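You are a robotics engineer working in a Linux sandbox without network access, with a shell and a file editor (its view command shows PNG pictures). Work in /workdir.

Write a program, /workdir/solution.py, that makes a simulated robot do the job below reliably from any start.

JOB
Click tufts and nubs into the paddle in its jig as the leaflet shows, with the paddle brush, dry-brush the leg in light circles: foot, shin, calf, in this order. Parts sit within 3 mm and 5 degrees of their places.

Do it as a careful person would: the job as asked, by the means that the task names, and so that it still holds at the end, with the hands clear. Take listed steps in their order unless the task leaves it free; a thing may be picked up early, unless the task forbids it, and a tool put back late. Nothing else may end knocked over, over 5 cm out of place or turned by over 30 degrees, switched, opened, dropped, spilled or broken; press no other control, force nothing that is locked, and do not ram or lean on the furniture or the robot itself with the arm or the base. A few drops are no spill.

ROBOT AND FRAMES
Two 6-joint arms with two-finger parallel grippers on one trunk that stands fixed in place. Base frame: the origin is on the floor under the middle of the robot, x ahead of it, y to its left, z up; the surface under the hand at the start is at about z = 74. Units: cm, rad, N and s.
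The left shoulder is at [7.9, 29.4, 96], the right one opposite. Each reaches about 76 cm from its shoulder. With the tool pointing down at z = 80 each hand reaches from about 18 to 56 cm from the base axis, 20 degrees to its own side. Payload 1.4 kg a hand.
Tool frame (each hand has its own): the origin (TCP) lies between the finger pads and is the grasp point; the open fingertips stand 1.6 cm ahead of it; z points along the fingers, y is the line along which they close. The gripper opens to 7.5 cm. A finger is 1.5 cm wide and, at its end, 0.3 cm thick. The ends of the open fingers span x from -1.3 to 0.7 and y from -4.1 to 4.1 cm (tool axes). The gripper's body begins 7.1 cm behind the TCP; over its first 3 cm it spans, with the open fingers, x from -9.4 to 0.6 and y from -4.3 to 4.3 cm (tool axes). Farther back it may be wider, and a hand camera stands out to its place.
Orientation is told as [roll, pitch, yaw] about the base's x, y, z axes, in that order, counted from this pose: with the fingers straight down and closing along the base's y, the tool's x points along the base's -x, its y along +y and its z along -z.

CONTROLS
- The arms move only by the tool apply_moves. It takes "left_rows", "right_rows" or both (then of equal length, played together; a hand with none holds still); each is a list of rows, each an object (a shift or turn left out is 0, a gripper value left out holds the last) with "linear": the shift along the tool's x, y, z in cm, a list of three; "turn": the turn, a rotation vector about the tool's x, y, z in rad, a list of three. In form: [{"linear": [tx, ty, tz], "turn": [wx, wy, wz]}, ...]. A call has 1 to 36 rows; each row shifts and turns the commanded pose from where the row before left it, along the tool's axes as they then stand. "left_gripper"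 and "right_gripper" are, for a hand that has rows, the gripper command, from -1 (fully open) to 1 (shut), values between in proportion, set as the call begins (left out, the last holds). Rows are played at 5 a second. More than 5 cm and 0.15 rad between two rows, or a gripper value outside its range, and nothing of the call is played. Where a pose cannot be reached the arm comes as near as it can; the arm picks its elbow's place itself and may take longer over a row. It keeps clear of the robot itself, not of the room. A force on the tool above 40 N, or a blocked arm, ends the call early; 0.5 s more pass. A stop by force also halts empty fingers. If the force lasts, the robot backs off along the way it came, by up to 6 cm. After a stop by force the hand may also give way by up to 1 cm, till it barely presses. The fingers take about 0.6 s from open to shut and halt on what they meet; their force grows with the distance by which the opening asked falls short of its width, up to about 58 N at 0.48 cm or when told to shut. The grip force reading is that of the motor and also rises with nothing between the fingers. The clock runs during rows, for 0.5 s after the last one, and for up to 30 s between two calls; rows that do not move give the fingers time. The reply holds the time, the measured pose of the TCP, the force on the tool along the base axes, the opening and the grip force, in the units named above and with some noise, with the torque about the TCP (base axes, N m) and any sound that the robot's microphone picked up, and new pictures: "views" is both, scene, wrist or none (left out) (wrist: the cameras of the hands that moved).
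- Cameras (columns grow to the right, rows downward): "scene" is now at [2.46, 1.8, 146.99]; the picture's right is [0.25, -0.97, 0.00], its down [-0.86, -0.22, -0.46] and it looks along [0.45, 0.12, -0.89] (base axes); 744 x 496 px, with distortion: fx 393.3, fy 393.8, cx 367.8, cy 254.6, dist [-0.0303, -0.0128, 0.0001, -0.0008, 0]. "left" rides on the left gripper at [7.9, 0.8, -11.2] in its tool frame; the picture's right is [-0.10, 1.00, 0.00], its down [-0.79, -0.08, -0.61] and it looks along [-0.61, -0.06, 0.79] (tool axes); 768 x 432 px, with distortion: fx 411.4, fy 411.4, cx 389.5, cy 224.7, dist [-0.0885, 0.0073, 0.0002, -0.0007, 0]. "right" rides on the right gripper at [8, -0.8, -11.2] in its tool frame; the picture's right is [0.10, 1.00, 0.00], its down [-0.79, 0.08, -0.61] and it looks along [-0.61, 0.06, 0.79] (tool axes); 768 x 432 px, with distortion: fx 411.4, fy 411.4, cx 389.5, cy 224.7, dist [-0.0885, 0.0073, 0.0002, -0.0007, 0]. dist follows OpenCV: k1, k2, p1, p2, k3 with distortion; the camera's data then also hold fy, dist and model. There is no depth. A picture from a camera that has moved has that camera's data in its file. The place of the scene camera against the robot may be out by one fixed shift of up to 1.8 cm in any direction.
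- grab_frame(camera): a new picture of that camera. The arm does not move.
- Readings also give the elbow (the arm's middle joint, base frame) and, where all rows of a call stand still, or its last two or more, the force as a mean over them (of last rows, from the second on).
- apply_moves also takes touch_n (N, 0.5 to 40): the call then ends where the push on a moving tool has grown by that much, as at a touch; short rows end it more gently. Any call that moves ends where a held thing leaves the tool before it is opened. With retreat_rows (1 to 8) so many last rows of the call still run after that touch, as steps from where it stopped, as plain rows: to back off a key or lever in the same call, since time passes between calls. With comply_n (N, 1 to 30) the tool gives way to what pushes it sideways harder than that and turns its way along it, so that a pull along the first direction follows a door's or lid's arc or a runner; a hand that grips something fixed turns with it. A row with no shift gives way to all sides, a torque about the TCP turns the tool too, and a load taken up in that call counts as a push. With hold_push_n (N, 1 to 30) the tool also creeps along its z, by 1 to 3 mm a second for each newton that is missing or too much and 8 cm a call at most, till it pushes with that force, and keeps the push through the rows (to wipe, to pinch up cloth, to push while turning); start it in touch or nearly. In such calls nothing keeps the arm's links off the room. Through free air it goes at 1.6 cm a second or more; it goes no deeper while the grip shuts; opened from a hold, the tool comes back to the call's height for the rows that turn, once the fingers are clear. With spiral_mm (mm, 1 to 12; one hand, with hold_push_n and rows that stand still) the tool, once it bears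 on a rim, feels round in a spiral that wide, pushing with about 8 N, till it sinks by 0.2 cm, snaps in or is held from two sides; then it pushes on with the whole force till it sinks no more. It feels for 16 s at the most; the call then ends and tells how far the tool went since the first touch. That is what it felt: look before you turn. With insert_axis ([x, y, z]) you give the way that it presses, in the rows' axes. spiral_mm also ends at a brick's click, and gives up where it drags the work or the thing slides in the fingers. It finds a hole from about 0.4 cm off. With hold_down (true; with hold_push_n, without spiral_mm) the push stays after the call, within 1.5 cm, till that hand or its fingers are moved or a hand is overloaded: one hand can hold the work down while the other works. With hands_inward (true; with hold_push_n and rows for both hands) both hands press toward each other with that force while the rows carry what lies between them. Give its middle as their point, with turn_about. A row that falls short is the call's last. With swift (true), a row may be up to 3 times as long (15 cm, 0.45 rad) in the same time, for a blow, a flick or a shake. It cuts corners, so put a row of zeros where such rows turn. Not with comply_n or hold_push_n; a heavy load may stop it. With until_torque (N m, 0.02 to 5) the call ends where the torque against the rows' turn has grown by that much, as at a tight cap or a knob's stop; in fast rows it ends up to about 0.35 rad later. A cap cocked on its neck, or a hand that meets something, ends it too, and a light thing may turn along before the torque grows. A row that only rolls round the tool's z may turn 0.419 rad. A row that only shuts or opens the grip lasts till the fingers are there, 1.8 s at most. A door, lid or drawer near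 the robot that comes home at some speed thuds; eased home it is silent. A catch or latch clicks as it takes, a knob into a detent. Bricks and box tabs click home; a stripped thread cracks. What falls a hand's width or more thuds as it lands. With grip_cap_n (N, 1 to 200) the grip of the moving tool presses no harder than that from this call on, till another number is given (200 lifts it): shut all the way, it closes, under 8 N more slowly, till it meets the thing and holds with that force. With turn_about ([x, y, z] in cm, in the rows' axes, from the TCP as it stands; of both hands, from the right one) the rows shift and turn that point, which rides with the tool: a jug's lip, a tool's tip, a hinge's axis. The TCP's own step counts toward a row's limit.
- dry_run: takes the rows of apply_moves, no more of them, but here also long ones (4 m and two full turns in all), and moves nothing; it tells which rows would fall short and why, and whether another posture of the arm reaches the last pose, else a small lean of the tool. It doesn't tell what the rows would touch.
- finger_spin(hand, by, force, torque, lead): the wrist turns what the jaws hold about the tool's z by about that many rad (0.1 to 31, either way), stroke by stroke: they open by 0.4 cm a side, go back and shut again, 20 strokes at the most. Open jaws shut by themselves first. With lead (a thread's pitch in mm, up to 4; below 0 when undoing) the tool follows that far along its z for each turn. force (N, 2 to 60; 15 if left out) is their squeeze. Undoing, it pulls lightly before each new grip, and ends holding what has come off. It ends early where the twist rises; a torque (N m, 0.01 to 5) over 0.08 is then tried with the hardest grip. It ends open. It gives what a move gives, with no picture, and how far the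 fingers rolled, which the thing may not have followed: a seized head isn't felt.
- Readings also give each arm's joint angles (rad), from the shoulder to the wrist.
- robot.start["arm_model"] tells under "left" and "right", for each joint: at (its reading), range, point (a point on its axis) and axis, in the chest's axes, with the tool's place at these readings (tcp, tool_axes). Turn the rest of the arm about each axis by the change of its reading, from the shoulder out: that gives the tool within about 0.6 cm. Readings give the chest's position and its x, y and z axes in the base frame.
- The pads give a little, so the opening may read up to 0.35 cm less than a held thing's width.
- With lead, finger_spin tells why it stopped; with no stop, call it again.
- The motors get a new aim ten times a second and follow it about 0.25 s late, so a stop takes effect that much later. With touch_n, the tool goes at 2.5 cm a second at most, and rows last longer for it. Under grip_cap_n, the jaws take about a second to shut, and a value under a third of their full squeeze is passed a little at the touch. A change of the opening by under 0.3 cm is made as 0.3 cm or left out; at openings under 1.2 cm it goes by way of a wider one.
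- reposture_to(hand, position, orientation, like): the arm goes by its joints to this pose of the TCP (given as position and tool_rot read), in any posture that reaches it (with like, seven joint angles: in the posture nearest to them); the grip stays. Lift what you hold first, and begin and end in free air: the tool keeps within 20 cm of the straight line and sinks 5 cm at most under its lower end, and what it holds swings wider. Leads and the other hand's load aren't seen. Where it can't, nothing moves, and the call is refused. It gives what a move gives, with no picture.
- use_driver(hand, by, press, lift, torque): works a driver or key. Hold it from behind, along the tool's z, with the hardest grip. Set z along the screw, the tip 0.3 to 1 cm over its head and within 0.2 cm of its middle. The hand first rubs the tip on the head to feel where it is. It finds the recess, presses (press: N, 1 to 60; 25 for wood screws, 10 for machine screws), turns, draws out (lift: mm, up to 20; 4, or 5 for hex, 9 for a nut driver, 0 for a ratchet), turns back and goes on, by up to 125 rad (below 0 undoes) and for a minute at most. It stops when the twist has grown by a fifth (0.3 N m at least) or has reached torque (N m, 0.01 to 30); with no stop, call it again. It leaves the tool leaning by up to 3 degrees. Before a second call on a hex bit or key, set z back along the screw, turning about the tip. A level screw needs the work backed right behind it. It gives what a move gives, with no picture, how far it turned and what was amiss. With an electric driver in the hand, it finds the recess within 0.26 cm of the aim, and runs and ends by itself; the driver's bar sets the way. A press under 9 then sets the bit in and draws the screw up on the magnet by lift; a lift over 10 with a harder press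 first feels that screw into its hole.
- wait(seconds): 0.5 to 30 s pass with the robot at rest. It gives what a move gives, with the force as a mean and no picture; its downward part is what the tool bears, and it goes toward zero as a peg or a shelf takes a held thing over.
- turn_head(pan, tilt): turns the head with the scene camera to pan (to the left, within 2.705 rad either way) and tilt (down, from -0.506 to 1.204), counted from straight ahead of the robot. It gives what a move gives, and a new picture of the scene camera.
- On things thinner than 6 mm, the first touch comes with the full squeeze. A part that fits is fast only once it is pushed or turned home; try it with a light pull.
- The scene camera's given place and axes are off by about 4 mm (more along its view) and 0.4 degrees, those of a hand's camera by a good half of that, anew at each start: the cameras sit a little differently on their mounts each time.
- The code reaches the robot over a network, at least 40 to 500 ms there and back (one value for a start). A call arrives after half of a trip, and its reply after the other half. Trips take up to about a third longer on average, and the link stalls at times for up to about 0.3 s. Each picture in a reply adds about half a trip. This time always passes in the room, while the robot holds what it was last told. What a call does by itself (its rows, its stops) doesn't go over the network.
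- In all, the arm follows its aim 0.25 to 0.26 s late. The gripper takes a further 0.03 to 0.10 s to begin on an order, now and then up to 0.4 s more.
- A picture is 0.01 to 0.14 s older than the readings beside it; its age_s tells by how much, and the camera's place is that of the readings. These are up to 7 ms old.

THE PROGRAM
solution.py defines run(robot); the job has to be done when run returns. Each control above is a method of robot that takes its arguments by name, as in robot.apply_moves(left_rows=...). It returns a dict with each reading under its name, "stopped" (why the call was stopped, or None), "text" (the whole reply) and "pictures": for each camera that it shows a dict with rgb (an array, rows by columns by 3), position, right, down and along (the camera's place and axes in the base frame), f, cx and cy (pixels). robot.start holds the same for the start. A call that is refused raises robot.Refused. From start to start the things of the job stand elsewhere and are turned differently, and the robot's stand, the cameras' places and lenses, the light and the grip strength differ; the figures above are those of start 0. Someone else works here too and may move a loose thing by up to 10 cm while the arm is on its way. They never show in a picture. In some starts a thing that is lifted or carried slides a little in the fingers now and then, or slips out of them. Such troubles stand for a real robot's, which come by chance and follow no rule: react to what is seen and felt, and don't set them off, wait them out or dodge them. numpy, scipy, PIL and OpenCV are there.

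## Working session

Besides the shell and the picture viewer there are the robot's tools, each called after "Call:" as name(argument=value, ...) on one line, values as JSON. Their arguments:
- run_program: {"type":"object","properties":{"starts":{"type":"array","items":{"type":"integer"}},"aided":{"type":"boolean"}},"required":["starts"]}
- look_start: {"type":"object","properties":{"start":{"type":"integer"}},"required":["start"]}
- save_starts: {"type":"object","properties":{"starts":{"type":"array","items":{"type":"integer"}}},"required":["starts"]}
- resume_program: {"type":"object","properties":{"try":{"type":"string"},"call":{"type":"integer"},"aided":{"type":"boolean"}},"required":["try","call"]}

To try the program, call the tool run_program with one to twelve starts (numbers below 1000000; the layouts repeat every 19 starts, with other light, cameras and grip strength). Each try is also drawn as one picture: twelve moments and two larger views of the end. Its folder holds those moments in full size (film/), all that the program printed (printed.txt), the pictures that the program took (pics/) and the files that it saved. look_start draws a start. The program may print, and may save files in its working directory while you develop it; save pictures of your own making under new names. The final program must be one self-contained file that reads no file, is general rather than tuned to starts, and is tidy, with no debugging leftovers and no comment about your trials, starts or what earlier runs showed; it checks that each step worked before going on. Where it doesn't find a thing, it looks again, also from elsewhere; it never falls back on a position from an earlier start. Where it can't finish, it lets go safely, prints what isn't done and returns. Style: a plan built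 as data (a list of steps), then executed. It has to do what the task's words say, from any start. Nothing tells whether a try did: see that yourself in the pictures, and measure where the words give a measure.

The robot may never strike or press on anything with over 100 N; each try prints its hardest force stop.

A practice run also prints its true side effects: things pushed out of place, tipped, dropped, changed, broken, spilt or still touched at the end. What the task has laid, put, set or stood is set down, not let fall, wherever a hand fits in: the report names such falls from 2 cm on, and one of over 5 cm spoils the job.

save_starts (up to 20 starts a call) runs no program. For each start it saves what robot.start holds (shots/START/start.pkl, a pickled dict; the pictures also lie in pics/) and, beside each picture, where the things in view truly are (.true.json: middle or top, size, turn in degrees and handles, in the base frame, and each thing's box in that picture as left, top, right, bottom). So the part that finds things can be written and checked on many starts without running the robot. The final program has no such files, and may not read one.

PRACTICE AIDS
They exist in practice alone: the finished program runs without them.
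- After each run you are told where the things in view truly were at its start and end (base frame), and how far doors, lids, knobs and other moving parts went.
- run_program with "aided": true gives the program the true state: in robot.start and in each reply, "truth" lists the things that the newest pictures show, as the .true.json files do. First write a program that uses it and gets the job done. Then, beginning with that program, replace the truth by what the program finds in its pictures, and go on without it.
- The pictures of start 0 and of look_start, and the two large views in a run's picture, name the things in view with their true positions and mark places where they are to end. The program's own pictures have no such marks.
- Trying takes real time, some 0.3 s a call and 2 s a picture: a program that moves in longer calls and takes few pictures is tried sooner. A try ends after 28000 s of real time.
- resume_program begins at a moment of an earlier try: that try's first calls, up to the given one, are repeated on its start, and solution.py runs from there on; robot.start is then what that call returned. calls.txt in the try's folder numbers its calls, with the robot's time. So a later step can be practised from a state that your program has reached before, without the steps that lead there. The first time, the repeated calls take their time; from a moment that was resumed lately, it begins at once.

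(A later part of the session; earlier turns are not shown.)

```bash
cd /workdir; cat dev/p1_geometry.py dev/p2_vision.py
```

```text
"""Assemble the paddle brush in its jig, dry-brush the practice leg, put the brush back.

The arms' readings are off by degrees, so every fine move is guided by a hand camera:
outlines of a small 3D model are fitted to the picture. Lengths are in cm. The working
frame is the board's: origin under the middle of the jig, x toward the paddle's tip,
z the height above the floor.
"""
from collections import namedtuple
from contextlib import suppress
from itertools import product
from operator import attrgetter

import cv2
import numpy as np
from scipy.optimize import linear_sum_assignment
from scipy.spatial.transform import Rotation


class Failed(Exception):
    """A step could not be done."""


# ---------------------------------------------------------------- poses

UP = np.array([0.0, 0.0, 1.0])
TOOL_DOWN = np.diag([-1.0, 1.0, -1.0])
norm = np.linalg.norm


def rot(vector):
    return cv2.Rodrigues(np.array(vector, float))[0]


def rotvec(matrix):
    return Rotation.from_matrix(matrix).as_rotvec()


def pose(place=(0, 0, 0), axes=np.eye(3)):
    out = np.eye(4)
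    out[:3, :3], out[:3, 3] = axes, place
    return out


def inverse(frame):
    return pose(-frame[:3, :3].T @ frame[:3, 3], frame[:3, :3].T)


def apply(frame, points):
    return np.asarray(points, float) @ frame[:3, :3].T + frame[:3, 3]


def moved(frame, change):
    """The frame shifted by change[:3] and turned about its own origin by change[3:]."""
    return pose(frame[:3, 3] + change[:3], rot(change[3:]) @ frame[:3, :3])


def gap(start, goal):
    """The change with which moved() takes start to goal."""
    return np.r_[goal[:3, 3] - start[:3, 3], rotvec(goal[:3, :3] @ start[:3, :3].T)]


def raised(frame, height):
    return pose(UP * height) @ frame


def tool_axes(heading, tilt):
    """Fingers closing level, pointing down and leaning by tilt toward the heading."""
    return rot(UP * heading) @ rot([0, -tilt, 0]) @ TOOL_DOWN


def heading_of(vector):
    return float(np.arctan2(vector[1], vector[0]))


def angle_between(a, b):
    return float(np.arctan2(norm(np.cross(a, b)), np.dot(a, b)))


# ---------------------------------------------------------------- the things' shapes

TABLE_Z, BOARD_Z, PLATE_Z = 74.0, 75.4, 76.6  # tops of the table, of the board, of rack and jig
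FACE_Z, SKIN_Z = 78.2, 79.17                  # tops of the paddle and of the leg
PEG = 0.7                                     # length of a part's peg
HEIGHT = {"nub": 2.6, "pale": 3.3, "dark": 3.3}
WIDTH = {"nub": 1.4, "pale": 1.8, "dark": 1.8}
HOLES = {
    "middle far": (2.2, 0), "middle": (0, 0), "middle near": (-2.2, 0), "tip": (4.93, 0),
    "first left": (3.55, 1.84), "first right": (3.55, -1.84),
    "second left": (1.29, 2.53), "second right": (1.29, -2.53),
    "third left": (-1.12, 2.49), "third right": (-1.12, -2.49),
    "fourth left": (-3.32, 1.71), "fourth right": (-3.32, -1.71),
}
LEAFLET = (   # which part goes where, in the leaflet's order
    [("nub", hole) for hole in ("middle far", "middle", "middle near")] + [("pale", "tip")]
    + [("dark", f"{pair} {side}") for pair in ("first", "third") for side in ("right", "left")]
    + [("pale", f"{pair} {side}") for pair in ("second", "fourth") for side in ("right", "left")])
SOCKETS = [(x, y) for x in (-14.3, -6.8, 0.7) for y in (-11.5, -17.0, -22.5, -28.0)]
IN_JIG = pose((0, 0, FACE_Z))                 # the paddle's frame lies on its face
COLOUR = {
    "wood": (215, 175, 115), "hole": (35, 25, 22), "plate": (115, 115, 113),
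    "shade": (55, 57, 58), "board": (170, 190, 205), "brass": (165, 120, 35),
    "pale": (195, 175, 120), "dark": (60, 40, 35), "nub": (30, 125, 115), "finger": (45, 43, 40),
    "cord": (215, 190, 140), "card": (235, 230, 215), "skin": (165, 100, 65), "lit dark": (100, 70, 58),
    "lit wood": (250, 215, 145),
}

# A convex piece: its corner points, its colour and how far its outline is trusted.
Solid = namedtuple("Solid", "name points colour trust")


def ring(x, y, z, rx, ry=None, count=28):
    turn = np.arange(count) * 2 * np.pi / count
    return np.c_[x + rx * np.cos(turn), y + (ry or rx) * np.sin(turn), np.full(count, z)]


def rounded(x0, x1, y0, y1, z, radius):
    """Points round a rectangle with rounded corners, also along its sides."""
    xs, ys = np.linspace(x0 + radius, x1 - radius, 16), np.linspace(y0 + radius, y1 - radius, 16)
    corners = [ring(x, y, z, radius, count=16) for x in xs[[0, -1]] for y in ys[[0, -1]]]
    sides = [(x, y, z) for x in xs for y in (y0, y1)] + [(x, y, z) for x in (x0, x1) for y in ys]
    return np.vstack(corners + [sides])


def box(*spans):
    return np.array(list(product(*spans)), float)


def turned(*profile):
    return np.vstack([ring(0, 0, z, radius) for z, radius in profile])


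def placed(solids, frame, name=None):
    return [s._replace(points=apply(frame, s.points), name=s.name if name is None else name) for s in solids]


def masking(solids):
    return [s._replace(trust=0) for s in solids]


def tuft_solids(kind):
    return [Solid("peg", turned((0, 0.42), (0.1, 0.5), (PEG, 0.5)), "brass", 1),
            Solid("ferrule", turned((PEG, 0.73), (1.4, 0.73)), "brass", 1),
            Solid("head", turned((1.4, 0.69), (3.25, 0.93)), kind, 0.4)]


PART = {   # a part's frame lies on the end of its peg
    "pale": tuft_solids("pale"), "dark": tuft_solids("dark"),
    "nub": [Solid("peg", turned((0, 0.42), (0.1, 0.5), (PEG, 0.5)), "nub", 1),
            Solid("head", turned((PEG, 0.69), (2.12, 0.69), (2.35, 0.54), (2.52, 0.37)), "nub", 1)],
}
RACK, JIG, REST = (-16.78, 3.2, -30.75, -8.82), (-6.78, 7.18, -4.97, 4.97), (-19.85, -18.35, -2.25, 2.25)
PLANK = Solid("plank", box((-22.4, 8.5), (-33.4, 50.5), [BOARD_Z]), "board", 0)
BOARD = (
    [Solid("rack side", np.vstack([rounded(*RACK, z, 0.8) for z in (BOARD_Z, PLATE_Z - 0.1)]), "shade", 0),
     Solid("jig side", np.vstack([rounded(*JIG, z, 0.2) for z in (BOARD_Z, PLATE_Z - 0.1)]), "shade", 0),
     Solid("rest", np.vstack([rounded(*REST, z, 0.15) for z in (BOARD_Z, PLATE_Z - 0.05)]), "shade", 0.3),
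     Solid("rack", rounded(*RACK, PLATE_Z - 0.12, 0.8), "plate", 0.4),
     Solid("jig", rounded(*JIG, PLATE_Z - 0.06, 0.2), "plate", 0.4)]
    + [Solid("socket", ring(x, y, PLATE_Z, 0.68), "shade", 0.7) for x, y in SOCKETS]
    + [Solid("pin", turned((PLATE_Z, 0.37), (77.44, 0.37)) + (x, y, 0), "brass", 0.7)
       for x in (-4.09, 4.09) for y in (-3.52, 3.52)])


def handle_piece(x0, x1, proud):
    """A length of the handle; bare wood has a rounded end, the cord stands proud of it."""
    return np.vstack([rounded(x0 + inset * (not proud), x1, inset - 1.2 - proud, 1.2 + proud - inset, z, 0.4)
                      for z, inset in ((proud, 0.3), (-0.35, 0), (-1.25, 0), (-1.6 - proud, 0.3))])


def slab(*circles):
    """A flat piece of the leg, with a rounded edge, round some circles (x, y, radius)."""
    return np.vstack([ring(x, y, z, radius - inset, count=36) for x, y, radius in circles
                      for z, inset in ((-2.77, 0), (-1.6, 0.12), (-0.5, 0.71), (0, 1.8))])


PADDLE = (
    [Solid("handle", handle_piece(-20.15, -5, 0), "wood", 0.3), Solid("cord", handle_piece(-17.7, -8.6, 0.08), "cord", 0.2),
     Solid("paddle", np.vstack([ring(0.2, 0, z, 6.06 - inset, 3.96 - inset, 64)
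                                for z, inset in ((0, 0.23), (-0.25, 0), (-1.3, 0), (-1.6, 0.3))]), "wood", 0.5)]
    + [Solid("hole", ring(x, y, 0, 0.64), "hole", 1) for x, y in HOLES.values()])
LEG = [   # the leg's frame lies over the middle of its card, level with the skin
    Solid("card", np.vstack([rounded(-10, 10, -20, 20, z, 0.1) for z in (-3.77, -2.77)]), "card", 0.5),
    Solid("foot", slab((-4.43, -16.01, 2.85), (7.09, -17.27, 1.85), (-2.88, -13.4, 3.3)), "skin", 1),
    Solid("shin", slab((-0.59, 5.05, 6.05), (-3.25, -12.77, 3.09)), "skin", 1),
    Solid("calf", slab((-0.6, 13.54, 5.77), (-0.59, 5.05, 6.05)), "skin", 1)]
PATCHES = {"foot": (-0.7, -15.6, 0), "shin": (-1.9, -3.8, 0), "calf": (-0.7, 9.6, 0)}


def finger_solids(opening):
    """The gripper in its tool frame, from cross sections (z, back x, front x, thickness)."""
    sections = [(1.5, -0.57, 0.62, 0.28), (-1.41, -2.81, 0.68, 0.75), (-5.4, -5.6, 0.9, 2.7), (-9, -8, 0.9, 2.7)]
    solids = []
    for side in (-1, 1):
        for name, pieces, trust in (("fingertip", sections[:2], 1), ("finger", sections[1:], 0)):
            points = [(x, side * (opening / 2 + y), z) for z, back, front, thick in pieces
                      for x in (back, front) for y in (0, thick)]
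            solids.append(Solid(name, np.array(points), "finger", trust))
    return solids + [Solid("body", box((-9, 1.2), (-4, 4), (-6.6, -9)), "finger", 0)]


def finger_flank(y):
    """A finger as seen from its side, with both ends masked: only its long edges are sure."""
    flank = np.array([(0.72, y, 1.6), (-0.5, y, 1.6), (-6.75, y, -4), (0.63, y, -4)])
    ends = box((-1.6, 1.6), [y], (-0.8, 3)), box((-9, 3), [y], (-3.4, -5))
    return [Solid("flank", flank, "finger", 1)] + [Solid("end", end, "finger", 0) for end in ends]


def hand_points(opening):
    """Points all over the fingers, the gripper's body and its camera, with a little to spare."""
    pieces = [(s.points - (s.points < 0) * (0.35, 0, 0))[:8] for s in finger_solids(opening)[:4]]
    pieces += [box((-10.1, 1.2), (-4.8, 4.8), (-5.3, -11)), box((5.5, 10.5), (-3.4, 3.4), (-9.5, -13.5))]
    shares = np.linspace((0, 1), (1, 0), 11)
    return np.vstack(np.kron(np.kron(shares, shares), shares) @ pieces)


# ---------------------------------------------------------------- fitting outlines to pictures

CHANNELS = np.array([[0.25, 0.25, 0.25], [0.7, 0, -0.7], [0.45, -0.9, 0.45]], np.float32)
EDGE = 3.0    # the slope of colour, per pixel, from which an edge counts

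# Samples of a model's visible outlines, with the change of colour expected across each.
Outline = namedtuple("Outline", "points pixels normals contrast trust owner")
# A fitted pose, the share of the outline that was found, that share by name, the count of samples.
Fit = namedtuple("Fit", "frame support by_name samples")
support = attrgetter("support")


class View:
    """A picture with its distortion taken out."""

    def __init__(self, picture):
        self.focal = np.array([picture["f"], picture.get("fy", picture["f"])])
        self.centre = np.array([picture["cx"], picture["cy"]])
        matrix = np.array([[self.focal[0], 0, self.centre[0]], [0, self.focal[1], self.centre[1]], [0, 0, 1]])
        self.rgb = cv2.undistort(np.ascontiguousarray(picture["rgb"], np.uint8), matrix,
                                 np.array(picture.get("dist", np.zeros(5)), float))
        self.size = np.array(self.rgb.shape[1::-1])
        axes = np.array([picture["right"], picture["down"], picture["along"]], float).T
        self.frame = pose(picture["position"], Rotation.from_matrix(axes).as_matrix())
        self.colours = cv2.GaussianBlur(cv2.transform(self.rgb.astype(np.float32), CHANNELS), (0, 0), 0.9)

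    def project(self, points):
        return points[..., :2] / points[..., 2:] * self.focal + self.centre

    def rays(self, pixels):
        flat = (np.asarray(pixels, float) - self.centre) / self.focal
        return np.concatenate([flat, np.ones(flat.shape[:-1] + (1,))], -1)

    def inside(self, pixels, margin=5):
        return np.all((pixels >= margin) & (pixels < self.size - margin), -1)

    def sample(self, pixels):
        return cv2.remap(self.colours, pixels.astype(np.float32), None, cv2.INTER_LINEAR,
                         borderMode=cv2.BORDER_REPLICATE)

    def paint(self, solids):
        """Paints solids (camera frame, hindmost first): who owns each pixel, and their hulls."""
        owners = np.full(self.rgb.shape[:2], len(solids), np.uint8)
        hulls = {}
        for index, solid in enumerate(solids):
            points = solid.points[solid.points[:, 2] > 1.5]
            if len(points) < 3:
                continue
            pixels = self.project(points)
            if np.any(pixels.max(0) < 0) or np.any(pixels.min(0) > self.size):
                continue
            hull = cv2.convexHull(pixels.astype(np.float32), returnPoints=False)[:, 0]
            cv2.fillConvexPoly(owners, np.round(pixels[hull] * 8).astype(np.int32), index, shift=3)
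            hulls[index] = points[np.r_[hull, hull[0]]]
        return owners, hulls

    def outline(self, solids, spacing, backdrop):
        owners, hulls = self.paint(solids)
        rows = [np.zeros((0, 6))]
        for index, corners in hulls.items():
            if not solids[index].trust:
                continue
            pixels = self.project(corners)
            sides = np.diff(pixels, axis=0)
            lengths = norm(sides, axis=1) + 1e-9
            along = np.r_[0, np.cumsum(lengths)]
            at = np.arange(0.5, along[-1], spacing / solids[index].trust ** 0.5)
            side = np.searchsorted(along, at) - 1
            share = ((at - along[side]) / lengths[side])[:, None]
            near, far = (1 - share) / corners[side, 2:], share / corners[side + 1, 2:]
            points = (near * corners[side] + far * corners[side + 1]) / (near + far)
            normals = sides[side, ::-1] * (1, -1) / lengths[side, None]
            rows.append(np.c_[points, normals, np.full(len(at), index)])
        rows = np.vstack(rows)
        rows = rows[self.inside(self.project(rows[:, :3]))]
        points, normals, owner = rows[:, :3], rows[:, 3:5], rows[:, 5].astype(int)
        pixels = self.project(points)
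        inner, outer, beyond = (owners[tuple(np.round(pixels + normals * step).astype(int).T[::-1])]
                                for step in (-2, 2, 4))
        colours = np.array([COLOUR[s.colour] for s in solids] + [COLOUR[backdrop]]) @ CHANNELS.T
        contrast = colours[outer] - colours[owner]
        strength = norm(contrast, axis=1)
        keep = (inner == owner) & (strength > 25)
        for other in (outer, beyond):
            keep &= (other < owner) | (other == len(solids))
        trust = np.array([s.trust for s in solids])[owner]
        return Outline(points[keep], pixels[keep], normals[keep],
                       contrast[keep] / strength[keep, None], trust[keep], owner[keep])

    def best_shift(self, outline, reach):
        """The shift in the picture that lays the outline on most edges."""
        pick = slice(None, None, 1 + len(outline.pixels) // 250)
        steps = np.arange(-reach, reach + 1, 3.0)
        shifts = np.stack(np.meshgrid(steps, steps), -1).reshape(-1, 2)
        at, across = outline.pixels[pick, None] + shifts, 2.5 * outline.normals[pick, None]
        change = np.einsum("nsc,nc->ns", self.sample(at + across) - self.sample(at - across), outline.contrast[pick])
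        score = outline.trust[pick] @ np.clip(change, -10, 35)
        return shifts[np.argmax(score * (1 - 0.1 * (norm(shifts, axis=1) / reach) ** 2))]

    def edges(self, outline, reach, shift=0):
        """The best edge on each sample's normal, and whether it is a clear one."""
        steps = np.arange(-reach - 2, reach + 3.0)
        start = outline.pixels + shift
        profile = np.einsum("nsc,nc->ns", self.sample(start[:, None] + outline.normals[:, None] * steps[:, None]),
                            outline.contrast)
        slope = (profile[:, 2:] - profile[:, :-2]) / 2
        before, here, after = slope[:, :-2], slope[:, 1:-1], slope[:, 2:]
        merit = np.where((here >= before) & (here > after), here, 0) / (1 + (steps[2:-2] / reach) ** 2)
        best = np.arange(len(start)), merit.argmax(1)
        bend = np.minimum(before[best] - 2 * here[best] + after[best], -1e-3)
        offset = steps[2:-2][best[1]] + np.clip(0.5 * (before[best] - after[best]) / bend, -1, 1)
        return start + outline.normals * offset[:, None], (merit[best] > 0) & (here[best] > EDGE)

    def fit(self, solids, guess, freedom, reach=0, behind=(), front=(), spacing=4.0, backdrop="board"):
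        """Fits a rigid model's pose (camera frame). The columns of freedom are the changes of
        the guess to be expected; behind and front are other solids, in the camera frame."""
        amounts = np.zeros(freedom.shape[1])
        frame = guess
        for stage, width in enumerate((7, 5, 3, 2)):
            scene = masking(behind) + placed(solids, frame) + masking(front)
            outline = self.outline(scene, spacing, backdrop)
            if len(outline.pixels) < 8:
                return Fit(guess, 0.0, {}, 0)
            shift = self.best_shift(outline, reach) if reach and stage == 0 else 0
            targets, clear = self.edges(outline, width, shift)
            own = apply(inverse(frame), outline.points)
            for scale in (50.0, width / 2, width / 3, width / 3)[min(stage, 1):]:
                points = apply(frame, own)
                misses = np.sum((targets - self.project(points)) * outline.normals, 1)
                sideways = outline.normals * self.focal / points[:, 2:]
                pull = np.c_[sideways, -np.sum(sideways * points[:, :2], 1) / points[:, 2]]
                slopes = np.c_[pull, np.cross(points - frame[:3, 3], pull)] @ freedom
                weighted = slopes.T * (clear * outline.trust / (1 + (misses / scale) ** 2))
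                amounts += np.linalg.solve(weighted @ slopes + np.eye(len(amounts)), weighted @ misses - amounts)
                frame = moved(guess, freedom @ amounts)
        found = clear & (np.abs(misses) < 1.5)
        names = [scene[index].name for index in outline.owner]
        by_name = {name: found[[other == name for other in names]].mean() for name in set(names)}
        return Fit(frame, float(np.average(found, weights=outline.trust)), by_name, len(found))


def leeway(shift, turn, axes=np.eye(3), lever=(0, 0, 0)):
    """Freedom for View.fit: shifts along and turns about the axes; lever leads from the
    turns' pivot to the model's origin."""
    turns = axes * turn
    return np.block([[axes * shift, np.cross(turns.T, lever).T], [np.zeros((3, 3)), turns]])


def far_first(solids, eye):
    return sorted(solids, key=lambda s: -norm(s.points.mean(0) - eye))
```

```bash
cd /workdir; cat dev/p3_arm.py dev/p4_bench.py
```

```text
# ---------------------------------------------------------------- the arms

JOINTS = [0, 1, 3, 4, 5, 6]           # the third reading belongs to no joint
FINGERTIP = np.array([0, 0, 1.55])
WIDE, EMPTY = 7.5, 0.6                # the widest opening, and one that holds nothing
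PLAY = np.array([0.008, 0.012, 0, 0, 0, 0])          # a turn that takes up the shoulder's play
GIVE = 0.01 / np.array([270, 270, 270, 28, 20, 20])  # how far each joint gives, rad per N cm


class Link:
    """The robot's controls and its newest readings."""

    def __init__(self, robot):
        self.robot, self.reply = robot, robot.start
        self.clicks = 0                 # parts heard to snap in, less those heard to pop out

    def __call__(self, control, **arguments):
        try:
            self.reply = {**self.reply, **getattr(self.robot, control)(**arguments)}
        except self.robot.Refused as refusal:
            raise Failed(f"{control} was refused: {refusal}") from None
        self.clicks += self.reply["text"].count("snap") - self.reply["text"].count("pop")
        return self.reply

    def view(self, camera):
        if camera not in self.reply["pictures"]:
            self("grab_frame", camera=camera)
        return View(self.reply["pictures"][camera])


class Arm:
    """One arm. Goals are true poses in the board's frame; moves are queued, then played."""

    def __init__(self, link, side):
        self.link, self.side = link, side
        model, chest = link.reply["arm_model"][side], np.array(link.reply["chest position"], float)
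        self.zero, self.limits, pivots, axes = (np.array(model[key], float)[JOINTS]
                                                for key in ("at", "range", "point", "axis"))
        self.pivots, self.axes = pivots + chest, axes / norm(axes, axis=1, keepdims=True)
        self.zero_tool = pose(model["tcp"] + chest, Rotation.from_matrix(np.array(model["tool_axes"]).T).as_matrix())
        self.base = pose()              # the robot's base, seen from the board
        self.offsets = np.zeros(6)      # what the true joint angles have beyond their readings
        self.doubt = np.diag(np.r_[0.02, 0.012, 0.012, 0.07, 0.07, 0.07, 1.5, 1.5, 1.0] ** 2)
        self.slack = np.zeros(6)        # what the last picture showed beyond base and offsets
        self.joints = self.aim = self.solve(self.read, self.zero)[0]    # as read and as commanded
        self.goal, self.command, self.rows = None, self.read, []
        self.eye = inverse(self.read) @ link.view(side).frame
        self.seen_from = None           # where the tool was when it last saw the board

    # ---- readings

    def reading(self, name):
        return np.array(self.link.reply[f"{self.side}_{name}"], float)

    @property
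    def read(self):
        axes = Rotation.from_euler("xyz", self.reading("tool_rot")).as_matrix() @ TOOL_DOWN
        return pose(self.reading("position"), axes)

    @property
    def opening(self):
        return float(self.reading("opening"))

    @property
    def push(self):
        """The upward force on the tool, with the joints' friction in it."""
        return self.reading("ft_force")[2]

    @property
    def frame(self):
        return self.bent((0, 0, 0))

    def bent(self, wrist):
        """The tool's pose if the wrist's joints are off by so much more."""
        return moved(self.base @ self.forward(self.joints + self.offsets + (0, 0, 0, *wrist))[0], self.slack)

    @property
    def camera(self):
        return self.frame @ self.eye

    @property
    def fingers(self):
        return placed(finger_solids(self.opening), self.frame)

    def bearing(self, place):
        """The heading from the shoulder to a place."""
        return heading_of(np.asarray(place)[:2] - apply(self.base, self.pivots[0])[:2])

    # ---- kinematics

    def forward(self, joints):
        """The tool's pose and Jacobian in the base frame."""
        chain, pivots, axes = pose(), [], []
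        for pivot, axis, angle in zip(self.pivots, self.axes, joints - self.zero):
            pivots.append(apply(chain, pivot))
            axes.append(chain[:3, :3] @ axis)
            turn = chain[:3, :3] @ rot(axis * angle)
            chain = pose(pivots[-1] - turn @ pivot, turn)
        tool = chain @ self.zero_tool
        return tool, np.hstack([np.cross(axes, tool[:3, 3] - pivots), axes]).T

    def solve(self, tool, joints, offsets=0.0, margin=0.0):
        """The joint readings that come nearest to a pose in the base frame, and what they lack
        to it. They keep a margin from their limits, and more from a straight elbow."""
        weights = np.array([1, 1, 1, 8, 8, 8])
        low, high = self.limits[:, 0] + margin, self.limits[:, 1] - margin
        low[2] += margin and margin + 0.38
        for _ in range(30):
            reached, jacobian = self.forward(joints + offsets)
            miss, jacobian = gap(reached, tool) * weights, jacobian * weights[:, None]
            for _ in range(2):
                step = np.linalg.solve(jacobian.T @ jacobian + 0.3 * np.eye(6), jacobian.T @ miss)
                jacobian = jacobian * np.where(step > 0, joints < high, joints > low)
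            if norm(step) < 1e-4:
                break
            joints = np.clip(joints + step * min(1, 0.3 / np.abs(step).max()), low, high)
        return joints, miss / weights

    def seed(self, tool):
        """The joint angles from which to solve for a pose in the base frame."""
        if norm(gap(self.command, tool)[3:]) < 1:
            return self.aim
        return np.r_[self.axes[0, 2] * heading_of(tool[:3, 3] - self.pivots[0]), self.zero[1:5], 0]

    def joints_for(self, goal, margin=0.04):
        tool = inverse(self.base) @ moved(goal, -self.slack)
        return self.solve(tool, self.seed(tool), self.offsets, margin)

    def reaches(self, goal):
        """Whether the joints have room to spare there, as they are read and as they truly stand,
        and the arm keeps clear of the trunk."""
        joints, lack = self.joints_for(goal, 0.16)
        truly = pose(self.forward(joints)[0][:3, 3], self.base[:3, :3].T @ goal[:3, :3])
        ahead, aside, _ = apply(truly, (0, 0, -24))
        return (norm(lack) < 0.01 and np.hypot(ahead, max(0, abs(aside) - 8)) > 19 and joints[0] < 1.22
                and norm(self.solve(truly, joints, margin=0.08)[1]) < 0.01)

    def correct(self, seen):
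        """Kalman update of the joint offsets and of the base's place from a seen tool pose."""
        change, base = np.zeros(9), self.base
        for _ in range(3):
            tool, jacobian = self.forward(self.joints + self.offsets + change[:6])
            slopes = np.hstack([np.kron(np.eye(2), base[:3, :3]) @ jacobian, np.eye(6, 3)])
            noise = np.diag(np.repeat([0.15, 0.008], 3) ** 2)
            gain = self.doubt @ slopes.T @ np.linalg.inv(slopes @ self.doubt @ slopes.T + noise)
            change = gain @ (gap(pose(change[6:]) @ base @ tool, seen) + slopes @ change)
        self.offsets, self.base = self.offsets + change[:6], pose(change[6:]) @ base
        self.doubt += np.diag(np.repeat([0.001, 0.006, 0.01], 3) ** 2) - gain @ slopes @ self.doubt
        self.slack = gap(self.base @ self.forward(self.joints + self.offsets)[0], seen)
        self.seen_from = seen[:3, 3]

    # ---- moves

    def queue(self, end, pace=1.0):
        """Rows to a commanded pose, as straight as the arm can go; pace is the share of full speed."""
        start, change = self.command, gap(self.command, end)
        halfway = self.forward((self.aim + self.solve(end, self.seed(end))[0]) / 2)[0]
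        if gap(start, halfway)[3:] @ change[3:] < -1:     # the wrist can't roll the short way round
            change[3:] *= 1 - 2 * np.pi / norm(change[3:])
        count = max(1, int(np.ceil(max(norm(change[:3]) / 4.5, norm(change[3:]) / 0.135) / pace)))
        for share in np.arange(1, count + 1) / count:
            self.step_to(self.solve(moved(start, change * share), self.aim, margin=0.03)[0])
        return self

    def step_to(self, joints):
        self.aim, size = joints, 9
        while size > 1:
            step = gap(pose(), inverse(self.command) @ self.forward(joints)[0])
            size = max(1, norm(step[:3]) / 4.95, norm(step[3:]) / 0.149)
            step = np.r_[np.round(step[:3] / size, 2), np.round(step[3:] / size, 4)]    # as the robot rounds it
            self.command = self.command @ moved(pose(), step)
            self.rows.append({"linear": step[:3].tolist(), "turn": step[3:].tolist()})

    def pause(self, rows=1):
        self.rows += [{"linear": [0, 0, 0]}] * rows
        return self

    def ease_down(self, end, pace):
        """Comes slowly down to a commanded pose, always from the same side, so that the joints'
        play and friction act the same way each time."""
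        start = self.solve(raised(end, 1), self.aim, margin=0.03)[0] - PLAY
        return self.queue(self.forward(start)[0], pace).pause().queue(end, 0.07)

    def to(self, goal, pace=1.0, ease=False):
        joints, lack = self.joints_for(goal)
        if norm(lack[:3]) > 1:
            raise Failed(f"the place is out of the {self.side} arm's reach")
        self.goal = goal
        return (self.ease_down if ease else self.queue)(self.forward(joints)[0], pace)

    def shift(self, way, pace=0.4):
        return self.queue(pose(way @ self.base[:3, :3]) @ self.command, pace)

    def rise(self, height, pace=0.4):
        return self.shift(UP * height, pace)

    def strain(self, force, point=(0, 0, 0)):
        """How far the joints give when a point of the tool exerts a force."""
        tool, jacobian = self.forward(self.joints + self.offsets)
        force = force @ self.base[:3, :3]
        return GIVE * (np.r_[force, np.cross(tool[:3, :3] @ point, force)] @ jacobian)

    def press(self, force, pace=0.15):
        """Adds a force to what the tool exerts on something that stays where it is."""
        return self.queue(self.forward(self.aim + self.strain(force))[0], pace)

    def wiggle(self, force):
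        """Leans with a force to each of four sides in turn."""
        for way in np.array([(1, 0, 0), (-2, 0, 0), (1, 1, 0), (0, -2, 0), (0, 1, 0)]):
            self.press(force * way, 0.3).pause()
        return self

    def nudge(self, goal, point=FINGERTIP, pace=0.15, ease=False, gain=1.0):
        """Changes the command by what a point of the tool lacks to its place at the goal. Of what
        it missed the last goal by, only a share is made good. Small turns only unsettle the arm."""
        way = (self.miss(goal, point) - (1 - gain) * self.miss(self.goal, point)) @ self.base[:3, :3]
        turn = gap(self.frame, goal)[3:] @ self.base[:3, :3]
        axes = rot(turn * (norm(turn) > 0.04)) @ self.command[:3, :3]
        self.goal, end = goal, pose(apply(self.command, point) + way - axes @ point, axes)
        return (self.ease_down if ease else self.queue)(end, pace).pause()

    def play(self, opening=None, **options):
        """Plays the queued rows and sets the opening as they begin."""
        rows, self.rows = self.rows or self.pause().rows, []
        if opening is not None:
            options[self.side + "_gripper"] = float(np.clip(1 - 2 * opening / WIDE, -1, 1))
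        for first in range(0, len(rows), 36):
            reply = self.link("apply_moves", **{self.side + "_rows": rows[first:first + 36]}, **options)
            self.joints = self.solve(self.read, self.reading("joint angles")[JOINTS])[0]
            if reply["stopped"] or "out of reach" in reply["text"]:
                self.command, self.aim = self.read, self.joints
                break
        if reply["stopped"]:
            raise Failed(reply["stopped"].split(";")[0])

    def miss(self, goal, point=FINGERTIP):
        """From where a point of the tool is to where it would be at the goal."""
        return apply(goal, point) - apply(self.frame, point)


# ---------------------------------------------------------------- where everything is

WRIST_BENDS = sorted(product((0, -0.11, 0.11), repeat=3), key=norm)[1:]


class Thing:
    """Something loose. It rides with its holder (an arm or the paddle), if it has one."""

    def __init__(self, kind, frame):
        self.kind, self.holder, self.offset = kind, None, frame
        self.astray = False             # whether it has to be looked for before it is used

    @property
    def frame(self):
        return self.holder.frame @ self.offset if self.holder else self.offset

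    def put(self, frame, holder=None):
        self.holder, self.offset = holder, inverse(holder.frame) @ frame if holder else frame

    def lose(self):
        self.put(self.frame)
        self.astray = True


def level(shift, turn):
    """Shifts and turns, as for leeway(), of something that slides on a level surface."""
    return np.array([shift, shift, 0]), turn * UP


class Bench:
    """What is known of the robot and the things, kept up to date from pictures."""

    def __init__(self, robot):
        self.link = Link(robot)
        self.left, self.right = self.arms = Arm(self.link, "left"), Arm(self.link, "right")
        self.paddle = Thing("paddle", IN_JIG)
        self.parts, self.leg = [], None
        self.filled = {}                # hole name: the part that was clicked into it
        self.grip = None                # how the brush is held
        self.grips_tried = []           # tool poses at which stray parts were gripped
        self.view = self.viewer = None  # the newest hand picture and the arm that took it
        self.base = pose()              # the robot's base, seen from the board, by the head camera

    def other(self, arm):
        return self.right if arm is self.left else self.left

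    @property
    def in_jig(self):
        return not self.paddle.holder and not self.paddle.astray

    def part_solids(self, parts, eye):
        solids = []
        for part in sorted(parts, key=lambda p: -norm((p.frame[:3, 3] - eye) @ self.paddle.frame[:3, :2])):
            pieces = PART[part.kind] if part.holder in self.arms or part.astray else PART[part.kind][1:]
            solids += far_first(placed(pieces, part.frame, part), eye)
        return solids

    def fit(self, solids, origin, freedom, reach=0, behind=(), front=(), **options):
        """Fits solids to the newest hand picture. All is in the board's frame, the result too:
        where the frame origin goes with them. freedom is the arguments of leeway()."""
        camera = self.viewer.camera
        back = inverse(camera)
        fit = self.view.fit(placed(solids, inverse(origin)), back @ origin,
                            np.kron(np.eye(2), back[:3, :3]) @ leeway(*freedom), reach,
                            placed(behind, back), placed(front, back), **options)
        return fit._replace(frame=camera @ fit.frame)

    def brush_solids(self, eye):
        fitted = self.part_solids([p for p in self.parts if p.holder is self.paddle], eye)
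        if apply(inverse(self.paddle.frame), eye)[2] > 0:
            return placed(PADDLE, self.paddle.frame) + fitted
        return fitted + placed([s for s in PADDLE if s.name != "hole"], self.paddle.frame)

    def layers(self):
        """The solids of the board, of the paddle if it lies there, and of the viewing hand."""
        arm = self.viewer
        eye = arm.camera[:3, 3]
        loose, held = (self.part_solids([p for p in self.parts if p.holder is holder], eye) for holder in (None, arm))
        brush, hand = self.brush_solids(eye), arm.fingers + held
        return (BOARD + loose, brush, hand) if self.in_jig else (BOARD + loose, [], brush + hand)

    def look(self, arm):
        """Finds from a new picture where the hand truly is, and how the paddle lies in its jig."""
        self.view, self.viewer = self.link.view(arm.side), arm
        known = int(arm.seen_from is not None and norm(arm.frame[:3, 3] - arm.seen_from) < 40)
        found = (any(self.find_hand(reaches) for reaches in [(15,)] * known + [(60, 9), (120, 21, 9)])
                 or any(self.find_hand((54, 12), wrist) for wrist in WRIST_BENDS * (not known)))
        if not self.in_jig:
            return found
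        if not found:
            before = self.paddle.frame
            for turn in (0, 0.06, -0.06, 0.13, -0.13):
                self.paddle.put(IN_JIG @ pose(axes=rot(UP * turn)))
                if self.find_hand((60, 9)):
                    break
            else:
                self.paddle.put(before)
                return False
        if norm(arm.frame[:2, 3]) < 12:
            board, paddle, hand = self.layers()
            on_board = self.fit(board, IN_JIG, level(0.2, 0.015), 6, front=paddle + hand)
            on_paddle = self.fit(paddle, self.paddle.frame, level(0.2, 0.015), 6, board, hand)
            if min(on_board.support, on_paddle.support) > 0.45:
                self.paddle.put(IN_JIG @ inverse(on_board.frame) @ on_paddle.frame)
                self.find_hand((6,))
        return True

    def find_hand(self, reaches, wrist=(0, 0, 0)):
        arm = self.viewer
        board, paddle, hand = self.layers()
        tool = arm.frame
        shown = tool @ inverse(arm.bent(wrist))
        for reach in reaches:
            fit = self.fit(placed(board + paddle, shown), tool, (1, 0.05), reach, front=hand)
            shown = fit.frame @ inverse(tool) @ shown
        found = fit.support > 0.5 and fit.samples > 90
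        if found:
            arm.correct(inverse(shown) @ tool)
        return found

    def fit_part(self, part, freedom, reach=0):
        """Fits one part, turning it about its head, to the newest hand picture."""
        arm = self.viewer
        eye = arm.camera[:3, 3]
        solids = self.part_solids(self.parts, eye)
        mine = [index for index, solid in enumerate(solids) if solid.name is part]
        behind = BOARD + placed(PADDLE, self.paddle.frame) + solids[:mine[0]] + arm.fingers
        return self.fit(solids[mine[0]:mine[-1] + 1], part.frame, freedom, reach, behind, solids[mine[-1] + 1:],
                        spacing=2.0)


def park(bench, arm):
    """Takes the hand up and out to its own side."""
    side = np.sign(arm.pivots[0, 1])
    spot = pose(arm.pivots[0] + (21, 15 * side, 6), tool_axes(0.6 * side, 0.1))
    if norm(gap(arm.command, spot)) > 1:
        arm.rise(np.clip(spot[2, 3] - 4 - arm.command[2, 3], 0, 6), 0.7).queue(spot).play()


def clear_hands(bench):
    for arm in bench.arms:
        park(bench, arm)


def search_from_above(view, camera, sketch, height):
    """The level pose at which a sketch (solids, lowest first) best matches the picture."""
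    pitch = 0.5
    low, high = sketch[0].points.min(0)[:2], sketch[0].points.max(0)[:2]
    pattern = np.zeros((*np.round((high - low) / pitch).astype(int), 3), np.float32)
    for solid in sketch:
        corners = np.round((solid.points[:, :2] - low)[:, ::-1] / pitch * 8).astype(np.int32)
        cv2.fillConvexPoly(pattern, cv2.convexHull(corners), (CHANNELS @ COLOUR[solid.colour]).tolist(), shift=3)
    middle = camera[:3, 3] + camera[:3, 2] * (height - camera[2, 3]) / camera[2, 2]
    steps = np.arange(-70, 70, pitch)
    grid = np.stack(np.meshgrid(steps, steps, [height], indexing="ij"), -1)[:, :, 0]
    found = []
    for turn in np.arange(-0.8, 0.81, 0.05):
        frame = pose((*middle[:2], 0), rot(UP * turn))
        points = apply(inverse(camera) @ frame, grid)
        points[..., 2] = np.maximum(points[..., 2], 1)
        match = cv2.matchTemplate(view.sample(view.project(points)), pattern, cv2.TM_CCOEFF_NORMED)
        row, column = np.unravel_index(match.argmax(), match.shape)
        found.append((match.max(), frame @ pose((steps[row] - low[0], steps[column] - low[1], 0))))
    return max(found, key=lambda entry: entry[0])[1]


def board_in(view):
    """The board's pose in the head camera's frame, or None."""
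    model = BOARD + masking(placed(PADDLE, IN_JIG))
    sketch = [Solid("board", rounded(-21, 8, -32, 7, BOARD_Z, 0.1), "board", 0)] + model
    frame = inverse(view.frame) @ search_from_above(view, view.frame, sketch, PLATE_Z)
    freedom = leeway(1.5, np.array([0.004, 0.004, 0.05]), frame[:3, :3], -frame[:3, 2] * PLATE_Z)
    for reach in (12, 3):
        fit = view.fit(model, frame, freedom, reach, spacing=2.0)
        frame = fit.frame
    return frame if min(fit.support, fit.by_name.get("rack", 0)) > 0.6 else None


def leg_in(view, board):
    """The leg's pose in the board's frame, from the head camera's picture, or None."""
    sketch = [Solid("board", rounded(-12, 12, -22, 22, 0, 0.1), "board", 0)] + LEG
    frame = board @ raised(search_from_above(view, inverse(board), sketch, SKIN_Z - 1.5), SKIN_Z)
    for reach in (6, 3):
        fit = view.fit(LEG, frame, leeway(*level(1, 0.05), frame[:3, :3]), reach, spacing=2.0)
        frame = fit.frame
    return inverse(board) @ frame if fit.support > 0.6 else None


def overviews(bench):
    """With the hands parked, yields head pictures that show the board, and its pose in each."""
    clear_hands(bench)
    pan, tilt = bench.link.robot.start["head pan, tilt"]
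    for aside, down in ((0, 0), (0.3, -0.1), (-0.3, -0.1), (0.7, -0.2), (-0.7, -0.2), (0, -0.4), (0, 0)):
        bench.link("turn_head", pan=float(pan + aside), tilt=float(min(tilt + down, 1.2)))
        view = bench.link.view("scene")
        board = board_in(view)
        if board is not None:
            seen = view.frame @ board @ IN_JIG
            base = IN_JIG @ inverse(pose(seen[:3, 3], rot(UP * heading_of(seen[:3, 0]))))
            for arm in bench.arms:
                arm.base = base @ inverse(bench.base) @ arm.base
            bench.base = base
            yield view, board
    raise Failed("the head camera doesn't find what it looks for")


def tone(colour):
    return np.log(np.asarray(colour, np.float32) + 15)


def unlike(change):
    """The size of a change of tone; mere brightness counts for less."""
    return norm(change - 0.6 * change.mean(-1, keepdims=True), axis=-1)


def tone_at(view, back, points):
    """The middling tone at some points of the board's frame."""
    pixels = np.clip(view.project(apply(back, points)), 0, view.size - 1)
    return tone(np.median(view.rgb[tuple(np.round(pixels).astype(int).T[::-1])], axis=0))


def find_cameras(bench):
    """Finds from the fingers in its picture where each hand camera truly sits."""
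    for arm in bench.arms:
        view = bench.link.view(arm.side)
        fit = max((view.fit(finger_solids(arm.opening), raised(inverse(arm.eye), farther), leeway(0.17, 0.001), 12,
                            backdrop="plate") for farther in (0, -0.35, 0.35, -0.7, 0.7)), key=support)
        if fit.support < 0.58:
            raise Failed(f"the {arm.side} hand's camera doesn't find the fingers")
        arm.eye = inverse(fit.frame)


def find_board(bench):
    """Finds the board and what stands in the rack."""
    view, board = next(overviews(bench))
    kinds = [kind for kind, _ in LEAFLET]
    tones = [tone_at(view, board, ring(x, y, PLATE_Z + 1.6, 0.25)) - tone_at(view, board, ring(x, y, PLATE_Z, 2.2))
             + tone(COLOUR["plate"]) for x, y in SOCKETS]
    costs = [[unlike(seen - tone(COLOUR[kind])) for kind in kinds] for seen in tones]
    bench.parts = [Thing(kinds[column], pose((*SOCKETS[row], PLATE_Z - PEG)))
                   for row, column in zip(*linear_sum_assignment(costs))]
```

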